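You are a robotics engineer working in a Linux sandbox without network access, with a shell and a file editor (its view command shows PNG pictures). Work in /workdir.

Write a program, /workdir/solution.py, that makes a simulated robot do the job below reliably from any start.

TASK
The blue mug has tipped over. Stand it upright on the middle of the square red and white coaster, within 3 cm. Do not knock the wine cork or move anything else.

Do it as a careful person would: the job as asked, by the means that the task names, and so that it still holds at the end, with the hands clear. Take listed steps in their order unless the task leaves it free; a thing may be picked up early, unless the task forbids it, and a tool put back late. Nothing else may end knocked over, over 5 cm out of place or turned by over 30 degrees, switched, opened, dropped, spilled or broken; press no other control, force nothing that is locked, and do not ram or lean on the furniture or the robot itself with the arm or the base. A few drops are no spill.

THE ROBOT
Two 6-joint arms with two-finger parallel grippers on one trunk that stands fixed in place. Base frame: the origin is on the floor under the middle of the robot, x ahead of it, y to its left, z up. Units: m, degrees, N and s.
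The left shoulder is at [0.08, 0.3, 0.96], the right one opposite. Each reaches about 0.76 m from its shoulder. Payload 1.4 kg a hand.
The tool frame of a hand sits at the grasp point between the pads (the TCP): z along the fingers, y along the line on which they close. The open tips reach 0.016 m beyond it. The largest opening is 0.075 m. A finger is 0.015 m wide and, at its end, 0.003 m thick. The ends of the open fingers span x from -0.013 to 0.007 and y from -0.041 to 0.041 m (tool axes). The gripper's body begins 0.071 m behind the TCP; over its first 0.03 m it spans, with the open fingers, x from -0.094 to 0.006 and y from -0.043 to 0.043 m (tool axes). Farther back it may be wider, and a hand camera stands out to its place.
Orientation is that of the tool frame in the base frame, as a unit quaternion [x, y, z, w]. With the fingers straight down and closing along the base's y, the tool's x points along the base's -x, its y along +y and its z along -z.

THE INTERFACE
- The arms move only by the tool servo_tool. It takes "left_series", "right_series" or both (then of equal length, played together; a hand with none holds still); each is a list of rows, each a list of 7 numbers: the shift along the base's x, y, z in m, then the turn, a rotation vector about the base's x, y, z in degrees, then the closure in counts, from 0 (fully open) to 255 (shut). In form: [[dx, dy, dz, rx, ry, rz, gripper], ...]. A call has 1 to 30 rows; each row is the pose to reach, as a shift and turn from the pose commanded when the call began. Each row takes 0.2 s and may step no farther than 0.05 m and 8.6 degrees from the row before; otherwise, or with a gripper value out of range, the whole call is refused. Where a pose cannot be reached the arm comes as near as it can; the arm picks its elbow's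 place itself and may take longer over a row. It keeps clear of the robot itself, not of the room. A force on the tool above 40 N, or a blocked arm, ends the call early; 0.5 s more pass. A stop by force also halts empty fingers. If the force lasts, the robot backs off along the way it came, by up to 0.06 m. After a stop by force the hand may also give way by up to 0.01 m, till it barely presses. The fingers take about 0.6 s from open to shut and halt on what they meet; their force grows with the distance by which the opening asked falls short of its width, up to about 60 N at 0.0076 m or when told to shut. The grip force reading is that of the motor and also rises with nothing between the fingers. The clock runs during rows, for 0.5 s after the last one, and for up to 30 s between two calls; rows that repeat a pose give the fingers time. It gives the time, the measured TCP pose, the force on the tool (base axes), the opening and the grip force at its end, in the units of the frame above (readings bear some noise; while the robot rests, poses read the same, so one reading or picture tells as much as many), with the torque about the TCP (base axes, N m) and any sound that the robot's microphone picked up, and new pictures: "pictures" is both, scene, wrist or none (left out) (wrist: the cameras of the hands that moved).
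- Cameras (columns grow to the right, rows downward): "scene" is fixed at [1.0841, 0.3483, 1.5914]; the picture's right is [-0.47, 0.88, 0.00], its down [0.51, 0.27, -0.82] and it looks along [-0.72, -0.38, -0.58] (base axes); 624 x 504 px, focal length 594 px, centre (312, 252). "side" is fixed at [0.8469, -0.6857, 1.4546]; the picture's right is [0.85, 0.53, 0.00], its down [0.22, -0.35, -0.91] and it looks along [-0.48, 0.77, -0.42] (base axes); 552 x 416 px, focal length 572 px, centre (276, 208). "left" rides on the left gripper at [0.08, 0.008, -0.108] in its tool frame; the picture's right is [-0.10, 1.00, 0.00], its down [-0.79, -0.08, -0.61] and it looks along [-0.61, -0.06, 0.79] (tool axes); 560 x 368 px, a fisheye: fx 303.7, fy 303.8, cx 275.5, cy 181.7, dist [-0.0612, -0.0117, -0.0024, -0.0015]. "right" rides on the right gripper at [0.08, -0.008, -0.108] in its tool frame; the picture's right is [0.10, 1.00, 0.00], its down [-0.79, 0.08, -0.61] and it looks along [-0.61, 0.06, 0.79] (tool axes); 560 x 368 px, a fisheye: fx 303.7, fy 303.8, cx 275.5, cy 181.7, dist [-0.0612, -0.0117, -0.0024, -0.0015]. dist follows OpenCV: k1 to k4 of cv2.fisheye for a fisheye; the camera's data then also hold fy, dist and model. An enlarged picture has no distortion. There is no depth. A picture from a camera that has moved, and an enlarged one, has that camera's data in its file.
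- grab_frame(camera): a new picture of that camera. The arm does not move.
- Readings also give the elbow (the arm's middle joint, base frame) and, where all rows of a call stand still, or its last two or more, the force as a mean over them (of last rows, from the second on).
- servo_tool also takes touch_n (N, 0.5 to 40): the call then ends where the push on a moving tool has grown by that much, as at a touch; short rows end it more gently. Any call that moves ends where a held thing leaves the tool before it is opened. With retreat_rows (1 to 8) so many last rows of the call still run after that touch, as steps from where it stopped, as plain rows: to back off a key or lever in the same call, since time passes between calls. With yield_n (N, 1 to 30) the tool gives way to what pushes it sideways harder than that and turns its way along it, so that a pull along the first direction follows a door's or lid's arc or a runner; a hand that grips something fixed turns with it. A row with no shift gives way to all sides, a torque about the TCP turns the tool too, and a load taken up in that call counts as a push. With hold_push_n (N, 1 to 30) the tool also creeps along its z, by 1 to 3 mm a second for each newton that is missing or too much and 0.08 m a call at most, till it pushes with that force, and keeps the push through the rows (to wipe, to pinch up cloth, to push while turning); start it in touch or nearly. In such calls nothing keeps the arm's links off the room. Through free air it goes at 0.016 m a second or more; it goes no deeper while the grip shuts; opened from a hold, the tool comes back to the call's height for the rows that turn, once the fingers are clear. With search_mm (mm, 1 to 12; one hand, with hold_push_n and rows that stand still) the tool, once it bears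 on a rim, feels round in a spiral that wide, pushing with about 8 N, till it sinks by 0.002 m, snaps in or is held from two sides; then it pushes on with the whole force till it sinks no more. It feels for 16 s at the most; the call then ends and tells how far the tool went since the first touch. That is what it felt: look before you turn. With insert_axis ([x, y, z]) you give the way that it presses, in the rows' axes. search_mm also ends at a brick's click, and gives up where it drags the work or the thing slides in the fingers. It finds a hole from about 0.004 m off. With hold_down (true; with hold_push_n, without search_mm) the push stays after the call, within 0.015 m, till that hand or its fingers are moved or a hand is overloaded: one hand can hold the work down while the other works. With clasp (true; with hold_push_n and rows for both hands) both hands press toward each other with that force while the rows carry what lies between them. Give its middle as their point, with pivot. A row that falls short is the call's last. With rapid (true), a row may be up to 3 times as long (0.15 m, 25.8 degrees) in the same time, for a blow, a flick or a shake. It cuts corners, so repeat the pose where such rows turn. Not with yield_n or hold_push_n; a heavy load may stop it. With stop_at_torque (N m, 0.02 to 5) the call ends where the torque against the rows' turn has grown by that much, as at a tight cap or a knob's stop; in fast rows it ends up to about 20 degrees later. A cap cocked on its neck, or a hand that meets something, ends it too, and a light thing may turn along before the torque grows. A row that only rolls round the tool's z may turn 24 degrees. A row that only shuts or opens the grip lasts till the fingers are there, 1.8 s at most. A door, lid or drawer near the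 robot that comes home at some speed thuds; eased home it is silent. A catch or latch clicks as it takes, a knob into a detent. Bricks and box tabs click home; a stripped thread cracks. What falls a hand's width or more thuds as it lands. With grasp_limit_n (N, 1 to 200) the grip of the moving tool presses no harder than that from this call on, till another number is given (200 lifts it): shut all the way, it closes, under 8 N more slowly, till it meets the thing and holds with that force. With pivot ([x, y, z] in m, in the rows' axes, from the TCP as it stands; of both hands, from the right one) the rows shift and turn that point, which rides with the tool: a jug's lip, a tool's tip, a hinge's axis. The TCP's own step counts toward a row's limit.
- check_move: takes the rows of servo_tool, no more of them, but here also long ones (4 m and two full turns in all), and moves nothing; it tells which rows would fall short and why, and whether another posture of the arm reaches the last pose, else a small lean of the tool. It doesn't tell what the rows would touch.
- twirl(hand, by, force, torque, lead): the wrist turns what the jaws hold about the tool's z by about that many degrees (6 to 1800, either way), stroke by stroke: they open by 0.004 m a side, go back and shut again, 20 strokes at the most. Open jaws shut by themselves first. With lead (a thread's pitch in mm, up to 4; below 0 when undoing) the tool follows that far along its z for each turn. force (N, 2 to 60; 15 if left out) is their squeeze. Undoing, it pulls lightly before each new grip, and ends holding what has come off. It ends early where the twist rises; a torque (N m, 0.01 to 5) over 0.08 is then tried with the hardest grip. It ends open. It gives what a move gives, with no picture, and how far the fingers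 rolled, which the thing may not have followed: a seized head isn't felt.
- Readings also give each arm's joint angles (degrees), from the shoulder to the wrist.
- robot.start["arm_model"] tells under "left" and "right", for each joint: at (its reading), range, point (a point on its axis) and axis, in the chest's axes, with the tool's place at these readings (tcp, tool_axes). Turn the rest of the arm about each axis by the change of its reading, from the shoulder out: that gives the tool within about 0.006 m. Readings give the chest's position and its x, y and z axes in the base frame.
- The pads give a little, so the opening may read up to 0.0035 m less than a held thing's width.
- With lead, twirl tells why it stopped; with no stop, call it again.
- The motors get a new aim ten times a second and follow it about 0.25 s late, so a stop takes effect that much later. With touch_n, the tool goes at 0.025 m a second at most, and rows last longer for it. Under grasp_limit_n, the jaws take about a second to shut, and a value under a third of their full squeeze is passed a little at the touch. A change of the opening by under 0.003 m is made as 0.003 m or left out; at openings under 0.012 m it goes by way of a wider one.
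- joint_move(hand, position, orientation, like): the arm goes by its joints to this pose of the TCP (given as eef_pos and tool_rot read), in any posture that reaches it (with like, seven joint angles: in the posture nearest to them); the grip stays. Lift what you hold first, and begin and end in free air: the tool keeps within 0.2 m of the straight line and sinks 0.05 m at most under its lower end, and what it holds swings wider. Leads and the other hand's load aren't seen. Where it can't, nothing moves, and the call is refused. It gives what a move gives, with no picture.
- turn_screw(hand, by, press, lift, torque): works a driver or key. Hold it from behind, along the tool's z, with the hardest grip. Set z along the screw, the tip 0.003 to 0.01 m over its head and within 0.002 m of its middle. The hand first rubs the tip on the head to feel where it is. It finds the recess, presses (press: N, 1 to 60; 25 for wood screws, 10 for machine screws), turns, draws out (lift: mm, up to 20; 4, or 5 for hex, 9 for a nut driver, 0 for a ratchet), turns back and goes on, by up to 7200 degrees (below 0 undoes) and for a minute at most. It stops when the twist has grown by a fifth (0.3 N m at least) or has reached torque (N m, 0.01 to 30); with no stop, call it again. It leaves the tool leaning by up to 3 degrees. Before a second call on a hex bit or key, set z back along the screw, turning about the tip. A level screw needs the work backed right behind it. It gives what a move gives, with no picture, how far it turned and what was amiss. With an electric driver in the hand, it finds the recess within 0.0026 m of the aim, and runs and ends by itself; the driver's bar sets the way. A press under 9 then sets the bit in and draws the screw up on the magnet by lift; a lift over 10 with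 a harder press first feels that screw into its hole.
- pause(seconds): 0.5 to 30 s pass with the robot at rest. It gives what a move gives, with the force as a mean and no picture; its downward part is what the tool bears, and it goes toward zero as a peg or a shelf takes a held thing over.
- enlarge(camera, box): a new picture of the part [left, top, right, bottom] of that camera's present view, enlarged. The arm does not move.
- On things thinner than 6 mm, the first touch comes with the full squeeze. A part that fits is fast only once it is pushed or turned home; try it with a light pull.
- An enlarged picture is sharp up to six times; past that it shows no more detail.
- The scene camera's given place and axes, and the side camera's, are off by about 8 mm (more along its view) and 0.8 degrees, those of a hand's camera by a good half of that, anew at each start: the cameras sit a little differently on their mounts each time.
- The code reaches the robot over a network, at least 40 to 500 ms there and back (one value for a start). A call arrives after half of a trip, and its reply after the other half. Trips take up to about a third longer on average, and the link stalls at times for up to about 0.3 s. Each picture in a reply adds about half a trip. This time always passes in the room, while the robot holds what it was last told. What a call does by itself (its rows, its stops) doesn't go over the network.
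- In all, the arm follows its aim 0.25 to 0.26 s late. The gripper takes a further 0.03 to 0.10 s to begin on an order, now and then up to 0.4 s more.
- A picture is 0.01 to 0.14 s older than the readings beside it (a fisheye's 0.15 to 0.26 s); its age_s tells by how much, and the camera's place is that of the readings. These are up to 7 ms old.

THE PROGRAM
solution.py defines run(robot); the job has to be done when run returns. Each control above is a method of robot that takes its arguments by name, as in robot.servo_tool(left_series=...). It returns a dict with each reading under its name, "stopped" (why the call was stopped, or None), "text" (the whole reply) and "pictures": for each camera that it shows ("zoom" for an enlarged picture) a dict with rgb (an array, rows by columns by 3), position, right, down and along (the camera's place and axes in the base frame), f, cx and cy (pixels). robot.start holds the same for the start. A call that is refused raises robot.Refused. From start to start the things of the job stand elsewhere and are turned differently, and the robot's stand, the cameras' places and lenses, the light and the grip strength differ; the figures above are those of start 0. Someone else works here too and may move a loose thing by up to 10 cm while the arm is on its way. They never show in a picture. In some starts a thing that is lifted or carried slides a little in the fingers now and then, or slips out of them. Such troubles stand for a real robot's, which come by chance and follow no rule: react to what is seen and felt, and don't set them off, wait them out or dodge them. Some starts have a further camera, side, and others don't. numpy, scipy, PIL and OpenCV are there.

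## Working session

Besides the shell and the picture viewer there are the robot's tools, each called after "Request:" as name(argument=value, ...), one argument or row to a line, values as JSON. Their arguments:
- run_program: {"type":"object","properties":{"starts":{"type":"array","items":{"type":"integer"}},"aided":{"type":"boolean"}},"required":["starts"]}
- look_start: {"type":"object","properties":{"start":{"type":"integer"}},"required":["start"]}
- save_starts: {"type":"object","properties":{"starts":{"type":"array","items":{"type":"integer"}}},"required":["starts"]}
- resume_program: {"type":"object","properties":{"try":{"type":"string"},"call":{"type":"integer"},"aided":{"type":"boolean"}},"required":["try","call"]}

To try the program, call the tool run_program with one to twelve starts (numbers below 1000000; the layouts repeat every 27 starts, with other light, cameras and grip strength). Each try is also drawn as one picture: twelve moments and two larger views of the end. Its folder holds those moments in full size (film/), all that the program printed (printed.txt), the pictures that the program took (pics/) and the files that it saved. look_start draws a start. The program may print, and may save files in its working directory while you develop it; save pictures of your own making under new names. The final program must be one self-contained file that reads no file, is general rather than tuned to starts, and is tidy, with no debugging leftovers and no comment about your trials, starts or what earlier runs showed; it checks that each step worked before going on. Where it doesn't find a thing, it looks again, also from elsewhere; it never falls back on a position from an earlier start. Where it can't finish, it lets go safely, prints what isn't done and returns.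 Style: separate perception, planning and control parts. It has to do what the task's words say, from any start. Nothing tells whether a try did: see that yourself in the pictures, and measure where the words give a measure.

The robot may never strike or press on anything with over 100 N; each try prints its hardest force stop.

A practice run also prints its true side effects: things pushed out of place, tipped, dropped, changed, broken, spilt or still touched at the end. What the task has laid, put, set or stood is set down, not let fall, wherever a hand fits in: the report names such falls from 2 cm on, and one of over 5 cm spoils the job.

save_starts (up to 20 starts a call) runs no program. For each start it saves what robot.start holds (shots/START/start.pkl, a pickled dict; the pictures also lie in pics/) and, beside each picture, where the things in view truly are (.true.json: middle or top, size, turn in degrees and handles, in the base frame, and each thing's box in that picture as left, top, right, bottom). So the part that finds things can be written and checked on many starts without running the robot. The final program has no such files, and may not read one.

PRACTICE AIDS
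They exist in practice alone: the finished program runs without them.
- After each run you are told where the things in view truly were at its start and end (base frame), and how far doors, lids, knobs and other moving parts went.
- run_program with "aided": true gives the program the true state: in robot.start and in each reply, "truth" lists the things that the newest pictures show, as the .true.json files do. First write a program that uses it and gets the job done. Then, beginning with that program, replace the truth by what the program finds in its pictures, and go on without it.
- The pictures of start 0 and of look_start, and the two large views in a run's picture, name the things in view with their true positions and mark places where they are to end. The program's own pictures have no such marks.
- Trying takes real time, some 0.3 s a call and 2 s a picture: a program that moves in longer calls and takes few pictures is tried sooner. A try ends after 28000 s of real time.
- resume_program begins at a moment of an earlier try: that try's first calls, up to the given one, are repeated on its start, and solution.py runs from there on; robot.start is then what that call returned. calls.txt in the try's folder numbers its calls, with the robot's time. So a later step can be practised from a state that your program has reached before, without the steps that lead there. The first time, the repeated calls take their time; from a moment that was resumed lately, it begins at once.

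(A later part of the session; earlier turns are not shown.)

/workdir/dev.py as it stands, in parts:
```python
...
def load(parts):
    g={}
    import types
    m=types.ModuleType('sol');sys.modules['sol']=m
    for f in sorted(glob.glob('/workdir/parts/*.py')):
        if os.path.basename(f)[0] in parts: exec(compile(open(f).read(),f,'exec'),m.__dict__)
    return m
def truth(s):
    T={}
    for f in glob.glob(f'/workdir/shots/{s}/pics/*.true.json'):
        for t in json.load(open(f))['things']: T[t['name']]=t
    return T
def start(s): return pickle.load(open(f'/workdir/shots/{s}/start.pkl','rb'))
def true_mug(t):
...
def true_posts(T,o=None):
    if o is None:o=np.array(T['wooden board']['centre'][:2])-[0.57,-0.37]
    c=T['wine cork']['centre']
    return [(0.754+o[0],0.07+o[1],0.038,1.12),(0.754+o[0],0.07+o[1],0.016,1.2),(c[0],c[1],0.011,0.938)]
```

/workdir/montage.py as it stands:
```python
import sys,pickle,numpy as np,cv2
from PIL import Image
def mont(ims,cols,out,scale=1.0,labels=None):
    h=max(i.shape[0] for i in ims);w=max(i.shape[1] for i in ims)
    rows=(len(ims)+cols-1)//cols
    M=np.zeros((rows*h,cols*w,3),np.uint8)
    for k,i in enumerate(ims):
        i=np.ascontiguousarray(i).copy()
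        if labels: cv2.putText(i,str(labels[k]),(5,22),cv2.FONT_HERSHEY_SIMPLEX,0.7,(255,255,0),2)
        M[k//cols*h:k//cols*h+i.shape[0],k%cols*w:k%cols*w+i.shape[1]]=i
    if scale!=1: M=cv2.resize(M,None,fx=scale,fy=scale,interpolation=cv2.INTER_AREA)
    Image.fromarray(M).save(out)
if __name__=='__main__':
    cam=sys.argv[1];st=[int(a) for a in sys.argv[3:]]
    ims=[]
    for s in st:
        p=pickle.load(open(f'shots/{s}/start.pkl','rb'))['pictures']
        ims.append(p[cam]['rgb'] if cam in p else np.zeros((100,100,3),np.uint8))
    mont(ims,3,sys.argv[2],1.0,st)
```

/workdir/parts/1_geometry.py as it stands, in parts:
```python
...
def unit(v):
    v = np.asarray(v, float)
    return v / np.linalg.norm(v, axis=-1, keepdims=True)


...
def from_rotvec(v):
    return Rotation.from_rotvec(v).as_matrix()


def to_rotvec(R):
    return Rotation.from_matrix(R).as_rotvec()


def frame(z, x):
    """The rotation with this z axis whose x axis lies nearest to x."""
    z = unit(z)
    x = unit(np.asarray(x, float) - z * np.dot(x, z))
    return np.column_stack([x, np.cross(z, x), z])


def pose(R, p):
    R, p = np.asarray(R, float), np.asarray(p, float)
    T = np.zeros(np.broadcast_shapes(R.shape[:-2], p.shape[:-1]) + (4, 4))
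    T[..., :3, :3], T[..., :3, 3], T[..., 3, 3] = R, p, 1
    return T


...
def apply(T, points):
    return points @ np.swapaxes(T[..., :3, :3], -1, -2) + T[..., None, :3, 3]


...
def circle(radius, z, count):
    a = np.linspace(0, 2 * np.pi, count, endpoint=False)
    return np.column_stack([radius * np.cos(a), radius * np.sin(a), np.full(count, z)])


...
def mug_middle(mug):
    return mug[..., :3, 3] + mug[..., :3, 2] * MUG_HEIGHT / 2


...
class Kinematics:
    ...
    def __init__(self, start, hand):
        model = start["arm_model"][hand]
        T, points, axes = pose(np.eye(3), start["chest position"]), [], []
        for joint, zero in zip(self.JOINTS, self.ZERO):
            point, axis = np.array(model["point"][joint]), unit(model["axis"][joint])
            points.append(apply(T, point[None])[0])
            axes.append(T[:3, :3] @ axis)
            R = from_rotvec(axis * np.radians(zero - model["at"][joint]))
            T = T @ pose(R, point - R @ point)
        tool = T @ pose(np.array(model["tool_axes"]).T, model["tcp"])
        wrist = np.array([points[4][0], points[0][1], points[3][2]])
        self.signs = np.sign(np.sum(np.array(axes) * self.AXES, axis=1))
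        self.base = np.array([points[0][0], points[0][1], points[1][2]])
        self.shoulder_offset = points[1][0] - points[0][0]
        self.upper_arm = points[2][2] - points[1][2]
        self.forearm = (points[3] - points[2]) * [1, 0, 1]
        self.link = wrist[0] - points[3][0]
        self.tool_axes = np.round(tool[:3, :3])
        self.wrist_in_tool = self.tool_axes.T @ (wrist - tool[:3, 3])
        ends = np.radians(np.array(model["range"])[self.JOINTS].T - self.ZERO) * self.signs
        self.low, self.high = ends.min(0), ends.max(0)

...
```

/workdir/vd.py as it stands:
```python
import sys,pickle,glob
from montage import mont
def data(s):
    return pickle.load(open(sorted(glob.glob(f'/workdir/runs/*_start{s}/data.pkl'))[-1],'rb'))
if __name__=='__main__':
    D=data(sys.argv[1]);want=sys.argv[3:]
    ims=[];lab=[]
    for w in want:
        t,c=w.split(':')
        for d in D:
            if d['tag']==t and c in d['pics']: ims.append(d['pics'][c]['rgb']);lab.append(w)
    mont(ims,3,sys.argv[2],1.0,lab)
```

View /workdir/v/a.png

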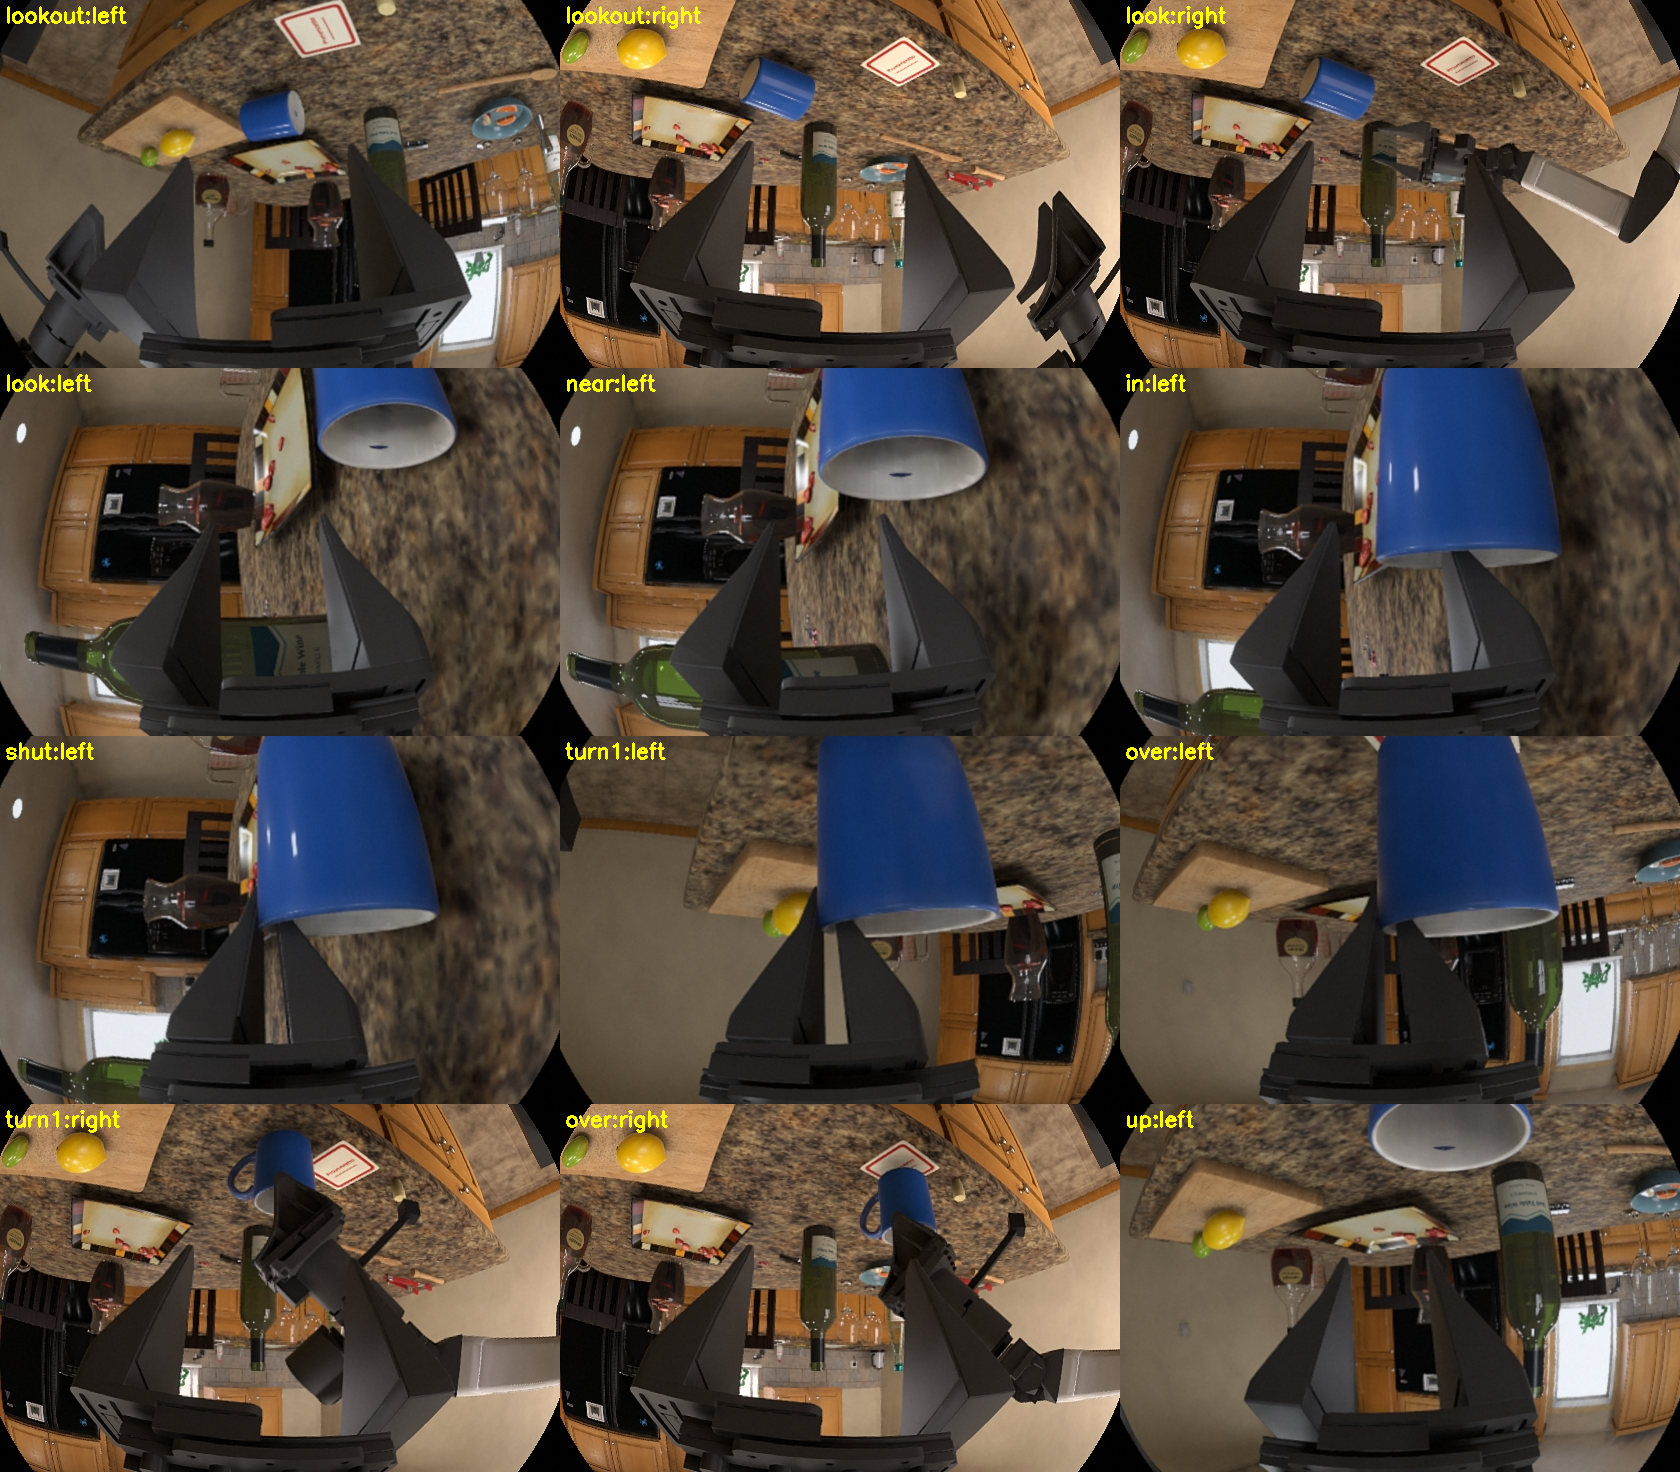

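View /workdir/v/b.png

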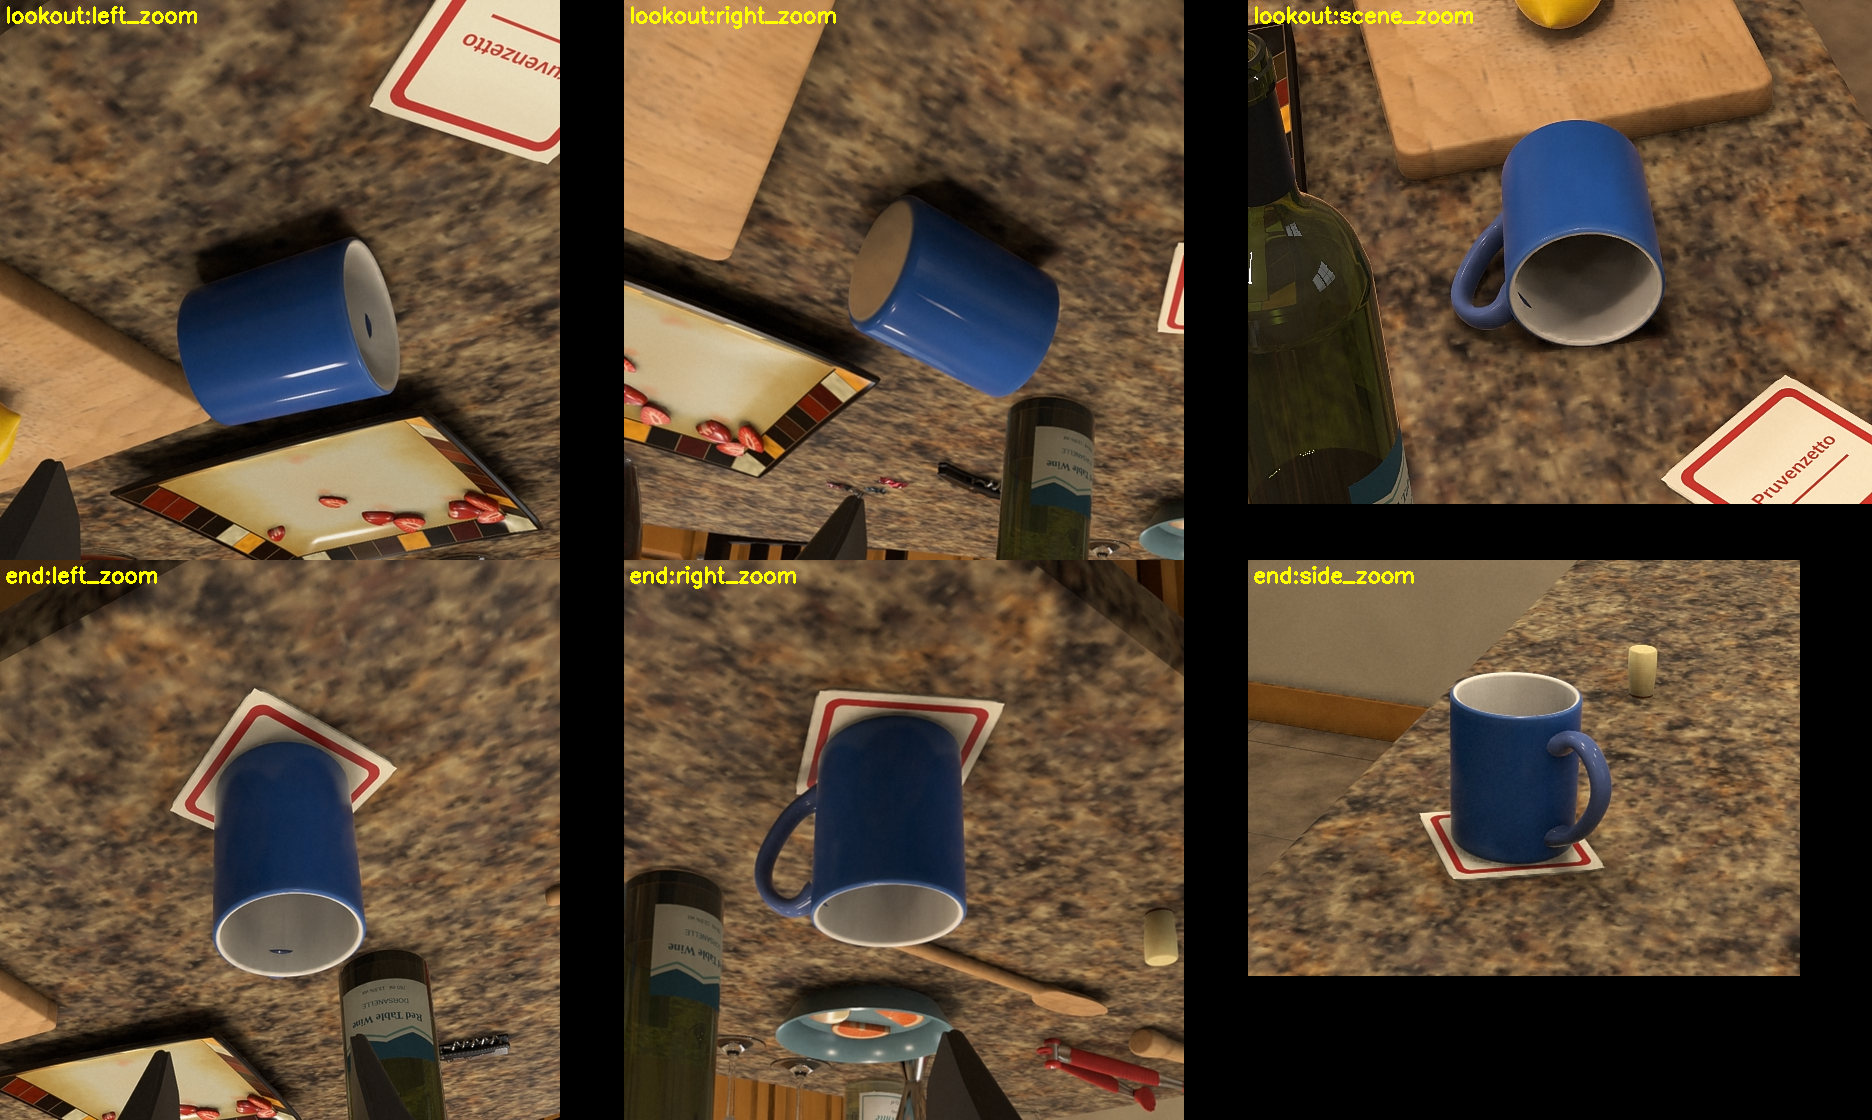

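```bash
cd /workdir && cat > parts/2a_views.py <<'EOF'
# ======================================================================
# Perception
# ======================================================================

class View:
    """A picture with the pose of its camera (x right, y down, z along)."""
    WIDEST = np.radians(66)

    def __init__(self, picture, like=None):
        self.rgb = picture["rgb"].astype(np.float32) + 2
        self.size = np.array(self.rgb.shape[1::-1])
        self.focal = np.array([picture["f"], picture.get("fy", picture["f"])])
        self.centre = np.array([picture["cx"], picture["cy"]]) - 0.5
        self.dist = picture["dist"] if picture.get("model") == "fisheye" else None
        self.read = pose(frame(picture["along"], picture["right"]), picture["position"])
        self.pose = self.read if like is None else like.pose @ np.linalg.inv(like.read) @ self.read

    @property
    def eye(self):
        return self.pose[:3, 3]

    def bend(self, angle):
        return angle * np.polyval([*self.dist[::-1], 1], angle * angle)

    def project(self, points):
        """Pixels of points; far outside the picture for those behind the camera."""
        local = (points - self.eye) @ self.pose[:3, :3]
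        off_axis = np.hypot(local[..., 0], local[..., 1]) + 1e-9
        angle = np.arctan2(off_axis, local[..., 2])
        out = np.tan(angle) if self.dist is None else self.bend(angle)
        pixels = self.centre + self.focal * local[..., :2] * (out / off_axis)[..., None]
        return np.where((angle < self.WIDEST)[..., None], pixels, -1e4)

    def rays(self, pixels):
        flat = (pixels - self.centre) / self.focal
        out = np.linalg.norm(flat, axis=-1, keepdims=True) + 1e-9
        angles = np.linspace(0, self.WIDEST, 200)
        angle = np.arctan(out) if self.dist is None else np.interp(out, self.bend(angles), angles)
        return np.concatenate([flat / out * np.sin(angle), np.cos(angle)], -1) @ self.pose[:3, :3].T

    def on_level(self, pixels, z):
        """Where the rays of pixels meet a level plane."""
        rays = self.rays(pixels)
        return self.eye + rays * ((z - self.eye[2]) / np.minimum(rays[..., 2], -1e-3))[..., None]

    def sample(self, layer, points):
        """A layer's values at points; NaN outside the picture."""
        pixels = self.project(points).astype(np.float32).reshape(-1, 2)
        rows = np.resize(pixels, (len(pixels) // 1000 + 1, 1000, 2))
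        values = cv2.remap(layer, rows, None, cv2.INTER_LINEAR, borderValue=[np.nan] * 3)
        return values.reshape(-1, *layer.shape[2:])[:len(pixels)].reshape(points.shape[:-1] + layer.shape[2:])


def counter_grid(step, z=COUNTER):
    """Points on the part of the counter that the arms work on."""
    x, y = np.meshgrid(np.arange(0.28, 0.92, step), np.arange(-0.40, 0.66, step), indexing="ij")
    return np.stack([x, y, np.full_like(x, z)], -1)


def nudged(T, change):
    """A pose shifted by change[:3] and turned about its own origin by change[3:]."""
    return pose(from_rotvec(change[3:]) @ T[:3, :3], T[:3, 3] + change[:3])


def grain(view, step):
    """The counter's speckle as seen from straight above."""
    light = np.log(view.sample(view.rgb.sum(2), counter_grid(step / 2)))
    light = cv2.resize(light, counter_grid(step).shape[1::-1], interpolation=cv2.INTER_AREA)
    speckle = np.nan_to_num(cv2.GaussianBlur(light, (0, 0), 0.8) - cv2.GaussianBlur(light, (0, 0), 3.0))
    return speckle / np.sqrt(cv2.GaussianBlur(speckle ** 2, (0, 0), 4.0) + 0.03 ** 2)


def match_grain(view, other, step, reach):
    """Pairs of pixels at which two views show the same spot of the counter."""
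    A, B, grid = grain(view, step), grain(other, step), counter_grid(step)
    half, reach = 10, int(reach / step)
    B = np.pad(B, reach)
    here, there = [], []
    for i in range(half, A.shape[0] - half, half):
        for j in range(half, A.shape[1] - half, half):
            patch = A[i - half:i + half + 1, j - half:j + half + 1]
            if patch.std() > 0.6:
                area = B[i - half:i + half + 2 * reach + 1, j - half:j + half + 2 * reach + 1]
                scores = cv2.matchTemplate(area, patch, cv2.TM_CCORR) / np.sum(patch ** 2)
                _, best, _, (dj, di) = cv2.minMaxLoc(scores)
                if best > 0.5:
                    here.append(grid[i, j])
                    there.append(grid[i, j] + np.array([di - reach, dj - reach, 0]) * step)
    return view.project(np.reshape(here, (-1, 3))), other.project(np.reshape(there, (-1, 3)))


def swing_into_place(view, others):
    """Turn a view about its camera so that most of the counter's speckle agrees with the others."""
    pairs = [(other, *match_grain(view, other, 0.004, 0.10)) for other in others]
    rays = np.vstack([view.rays(here) for _, here, _ in pairs])
    aims = np.vstack([unit(other.on_level(there, COUNTER) - view.eye) for other, _, there in pairs])
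    agreed, rng = np.zeros(len(rays), bool), np.random.default_rng(0)
    for _ in range(300 if len(rays) > 8 else 0):
        pick = rng.choice(len(rays), 3, replace=False)
        swing = Rotation.align_vectors(aims[pick], rays[pick])[0]
        close = np.linalg.norm(swing.apply(rays) - aims, axis=1) < 0.02
        if swing.magnitude() < np.radians(12) and close.sum() > agreed.sum():
            agreed = close
    if agreed.sum() >= 8:
        swing = Rotation.align_vectors(aims[agreed], rays[agreed])[0]
        view.pose = nudged(view.pose, np.r_[0, 0, 0, swing.as_rotvec()])
    return agreed.sum(), len(rays)


def adjust(loose, settled, reach, step):
    """Move the loose views, within their doubt, until all views agree on the counter."""
    views = loose + settled
    pairs = [(a, b, *match_grain(a, b, step, reach)) for i, a in enumerate(loose) for b in views[i + 1:]]
    starts = np.concatenate([np.r_[v.eye - v.read[:3, 3], to_rotvec(v.pose[:3, :3] @ v.read[:3, :3].T)] for v in loose])
    doubt = np.concatenate([np.repeat([0.008, 0.012 if v.dist is None else 0.05], 3) for v in loose])

    def misses(x):
        for view, change in zip(loose, x.reshape(-1, 6)):
            view.pose = nudged(view.read, change)
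        return [np.clip(b.project(a.on_level(here, COUNTER)) - there, -50, 50) for a, b, here, there in pairs]

    def errors(x):
        miss = np.vstack(misses(x))
        return np.r_[(miss / (1 + np.sum(miss ** 2, 1, keepdims=True) / 4) ** 0.5).ravel(), x / doubt]

    fit = least_squares(errors, starts, x_scale=doubt, max_nfev=30)
    return [(int(np.sum(np.linalg.norm(m, axis=1) < 2)), len(m)) for m in misses(fit.x)]
EOF
cat > t_reg.py <<'EOF'
from dev import *
from vd import data
from montage import mont
import time
S=load('012')
for s in sys.argv[1:]:
    D=data(s);t=time.time()
    V=[S.View(D[0]['pics']['scene']),S.View(D[0]['pics']['side']),S.View(D[1]['pics']['right']),S.View(D[1]['pics']['left'])]
    print(s,[S.swing_into_place(V[i],V[:i]) for i in(1,2,3)])
    print(S.adjust(V,[],0.03,0.003));print(S.adjust(V,[],0.012,0.003),round(time.time()-t,1))
    for v in V: print('   ',((v.eye-v.read[:3,3])*1000).round(),np.degrees(S.to_rotvec(v.pose[:3,:3]@v.read[:3,:3].T)).round(1))
    mont([np.nan_to_num(v.sample(v.rgb,S.counter_grid(0.002))).clip(0,255).astype(np.uint8) for v in V]+[np.dstack([np.kron(S.grain(v,0.004),np.ones((2,2)))*60+128]*3).clip(0,255).astype(np.uint8) for v in V],4,'v/a.png')
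EOF
python3 t_reg.py 17 18 19 20 21 22
```

```text
17 [(np.int64(46), 75), (np.int64(167), 203), (np.int64(145), 238)]
[(74, 86), (261, 333), (160, 217), (56, 76), (56, 85), (175, 228)]
[(72, 76), (266, 282), (171, 198), (65, 68), (57, 77), (194, 220)] 2.3
    [-1. -0. -9.] [ 0.4 -0.8 -0.4]
    [ 8.  5. -1.] [ 0.3 -0.3  0.4]
    [-4.  2.  1.] [ 2.7  2.2 -2.3]
    [-3. -7. -2.] [-3.2  3.   4.6]
18 [(np.int64(80), 101), (np.int64(119), 206), (np.int64(203), 306)]
[(143, 149), (143, 187), (157, 237), (166, 196), (96, 120), (141, 198)]
[(141, 145), (171, 180), (166, 191), (171, 183), (97, 108), (179, 203)] 2.1
    [ 5.  2. -3.] [0.4 0.1 0.7]
    [ 3.  0. -3.] [ 0.   0.2 -0.3]
    [-10.   2.  -2.] [ 2.  -2.3 -2.7]
    [ 1. -5. -2.] [-0.4  1.7  0.9]
19 [(np.int64(46), 62), (np.int64(51), 110), (np.int64(125), 149)]
[(72, 87), (245, 288), (198, 243), (40, 52), (74, 85), (193, 233)]
[(69, 71), (261, 273), (201, 227), (46, 50), (78, 81), (197, 213)] 1.9
    [ 1. -1.  3.] [-0.3 -0.1 -0.2]
    [ 1. -3. -0.] [-0.2 -0.2  0.6]
    [-5.  3.  0.] [ 1.1 -5.2  1.2]
    [ 4.  1. -5.] [0.2 4.7 2.9]
20 [(np.int64(66), 91), (np.int64(167), 216), (np.int64(193), 263)]
[(136, 152), (235, 276), (134, 170), (102, 117), (85, 108), (149, 203)]
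[(135, 140), (239, 248), (138, 145), (108, 109), (90, 95), (171, 197)] 2.0
    [-3.  3.  2.] [ 0.2 -1.2  0.2]
    [ 1. -1.  2.] [ 0.7  0.7 -0.3]
    [ 5. -2. -3.] [ 1.  -1.   3.1]
    [-4.  0.  0.] [ 1.  -1.4 -0.6]
21 [(np.int64(85), 111), (np.int64(131), 187), (np.int64(169), 293)]
[(120, 172), (130, 143), (94, 116), (167, 211), (114, 145), (163, 204)]
[(137, 159), (127, 128), (96, 98), (187, 206), (122, 131), (150, 169)] 2.0
    [-2. -6.  5.] [-0.2  0.7  0.2]
    [-3.  1. -1.] [-0.   0.5  0.3]
    [ 4.  3. -0.] [-3.1 -0.1  2.8]
    [1. 2. 3.] [ 0.3 -0.  -1.6]
22 [(np.int64(36), 75), (np.int64(164), 205), (np.int64(197), 328)]
[(62, 98), (200, 250), (169, 260), (75, 109), (37, 68), (147, 202)]
[(66, 80), (196, 212), (187, 237), (77, 89), (37, 43), (155, 174)] 2.1
    [-8. -3. -5.] [-0.2 -0.4 -0.4]
    [3. 1. 0.] [-0.5  0.  -0.3]
    [ 2. -4.  4.] [-2.6 -0.4 -0.5]
    [3. 6. 0.] [ 0.9 -1.9 -4.1]
```

View /workdir/v/a.png

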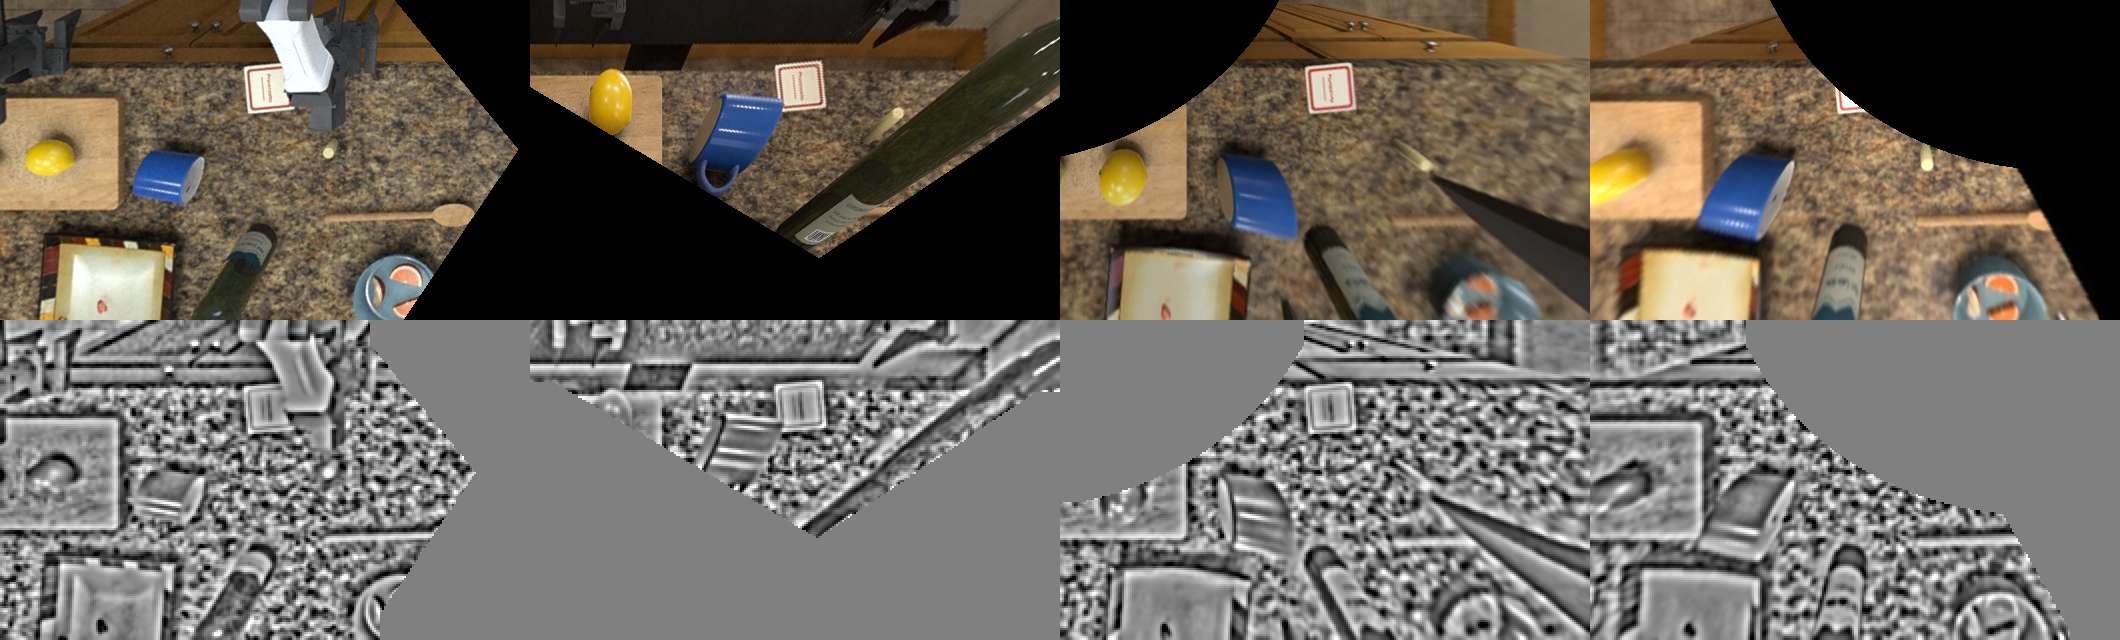

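```bash
cd /workdir && cat > t_col.py <<'EOF'
from dev import *
from vd import data
S=load('012')
np.set_printoptions(precision=2)
def tone(v):
    g=S.counter_grid(0.004)[40:110,60:220];c=v.sample(v.rgb,g).reshape(-1,3);c=c[(c[:,0]>c[:,1]*1.08)&(c[:,1]>c[:,2]*1.12)]
    return np.median(c,0)
rows={k:[] for k in('tone','mug','cork','bottle','white','label')}
for s in range(40):
    st=start(s);T=truth(s);V=[S.View(st['pictures'][c]) for c in('scene','side')]
    n=S.swing_into_place(V[1],V[:1]) if 0 else None
    r=S.adjust(V,[],0.06,0.004);r=S.adjust(V,[],0.012,0.003);print(s,r,end=' ')
    M=true_mug(T['mug']);b=true_posts(T)[0]
    for v in V:
        t=tone(v);rows['tone'].append(np.r_[t[0],t/t[0]])
        def at(p,r=0.004):
            P=np.array(p)+np.random.default_rng(0).normal(size=(30,3))*r
            c=np.nanmedian(v.sample(v.rgb,P),0)/t*[1,.8,.6];return np.r_[c.max(),c/c.max()]
        rows['mug'].append(at(S.mug_middle(M)+[0,0,0.02],0.008));rows['cork'].append(at(T['wine cork']['centre'],0.003));rows['bottle'].append(at([b[0],b[1],1.07],0.012));rows['white'].append(at(T['coaster']['centre'],0.012))
print()
for k,r in rows.items():
    if r:print(k);print(np.nanpercentile(r,[2,10,50,90,98],axis=0))
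EOF
python3 t_col.py 2>&1 | grep -v Warn
```

```text
0 [(119, 120)] 1 [(193, 210)] 2 [(261, 281)] 3 [(218, 223)] 4 [(54, 55)] 5 [(148, 149)] 6 [(157, 166)] 7 [(63, 68)] 8 [(165, 177)] 9 [(124, 126)] 10 [(77, 91)] 11 [(121, 127)] 12 [(91, 97)] 13 [(96, 103)] 14 [(39, 41)] 15 [(131, 143)] 16 [(99, 105)] 17 [(75, 76)] 18 [(144, 147)] 19 [(69, 71)] 20 [(134, 139)] 21 [(125, 150)] 22 [(67, 82)] 23 [(95, 106)] 24 [(116, 125)] 25 [(69, 75)] 26 [(182, 203)] 27 [(131, 148)] 28 [(72, 116)] 29 [(91, 99)] 30 [(166, 173)] 31 [(59, 65)] 32 [(51, 66)] 33 [(148, 152)] 34 [(146, 153)] 35 [(50, 61)] 36 [(85, 90)] 37 [(141, 151)] 38 [(98, 108)] 39 [(95, 104)] 
tone
[[ 93.43   1.     0.75   0.53]
 [ 97.8    1.     0.77   0.55]
 [117.37   1.     0.81   0.61]
 [138.78   1.     0.84   0.65]
 [145.77   1.     0.86   0.7 ]]
mug
[[0.46 0.25 0.53 0.66]
 [1.15 0.28 0.54 1.  ]
 [1.35 0.33 0.57 1.  ]
 [1.43 0.47 0.63 1.  ]
 [1.49 0.98 0.95 1.  ]]
cork
[[0.82 1.   0.8  0.52]
 [1.06 1.   0.83 0.53]
 [1.31 1.   0.86 0.57]
 [1.57 1.   0.89 0.65]
 [2.02 1.   0.91 0.68]]
bottle
[[0.35 0.99 0.91 0.43]
 [0.41 1.   0.92 0.48]
 [0.45 1.   0.95 0.58]
 [0.51 1.   0.98 0.66]
 [0.56 1.   1.   0.69]]
white
[[1.69 0.97 0.85 0.72]
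 [1.81 1.   0.89 0.77]
 [2.08 1.   0.94 0.84]
 [2.27 1.   0.98 0.93]
 [2.3  1.   1.   0.99]]
```

```bash
cd /workdir && cat > t_shape.py <<'EOF'
from dev import *
from vd import data
from montage import mont
import cv2
S=load('012')
ims=[]
for s in sys.argv[1:]:
    D=data(s)
    V=dict(scene=S.View(D[0]['pics']['scene']),side=S.View(D[0]['pics']['side']),right=S.View(D[1]['pics']['right']),left=S.View(D[1]['pics']['left']))
    L=list(V.values());[S.swing_into_place(L[i],L[:i]) for i in(2,3)];S.adjust(L,[],0.03,0.003);S.adjust(L,[],0.012,0.003)
    for d in (D[1],D[-1]):
      M=true_mug(d['truth']['mug'])
      for c in('scene','side','right'):
        if c+'_zoom' not in d['pics']:continue
        z=S.View(d['pics'][c+'_zoom'],V[c])
        w=abs(S.unit(z.eye-S.mug_middle(M))@M[:3,1])
        if w>0.7:
            x,zz=np.meshgrid(np.arange(-0.06,0.09,0.0004),np.arange(0.115,-0.02,-0.0004))
            im=np.nan_to_num(z.sample(z.rgb,S.apply(M,np.stack([x,0*x,zz],-1).reshape(-1,3)).reshape(*x.shape,3)))*1.5
            im=im.clip(0,255).astype(np.uint8).copy()
            for p in list(S.HANDLE_LINE)+[[a,0,b] for a in(-.039,.039) for b in(0,.095)]:cv2.circle(im,(int((p[0]+.06)/.0004),int((.115-p[2])/.0004)),2,(255,255,0),-1)
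            ims.append(im)
      if d is D[1]:
        z=V['right'];c=d['truth']['coaster'];g=S.counter_grid(0.001,0.902)
mont(ims[:12],4,'v/a.png')
EOF
python3 t_shape.py 17 18 19 20 21 22
```

```text
(no output)
```

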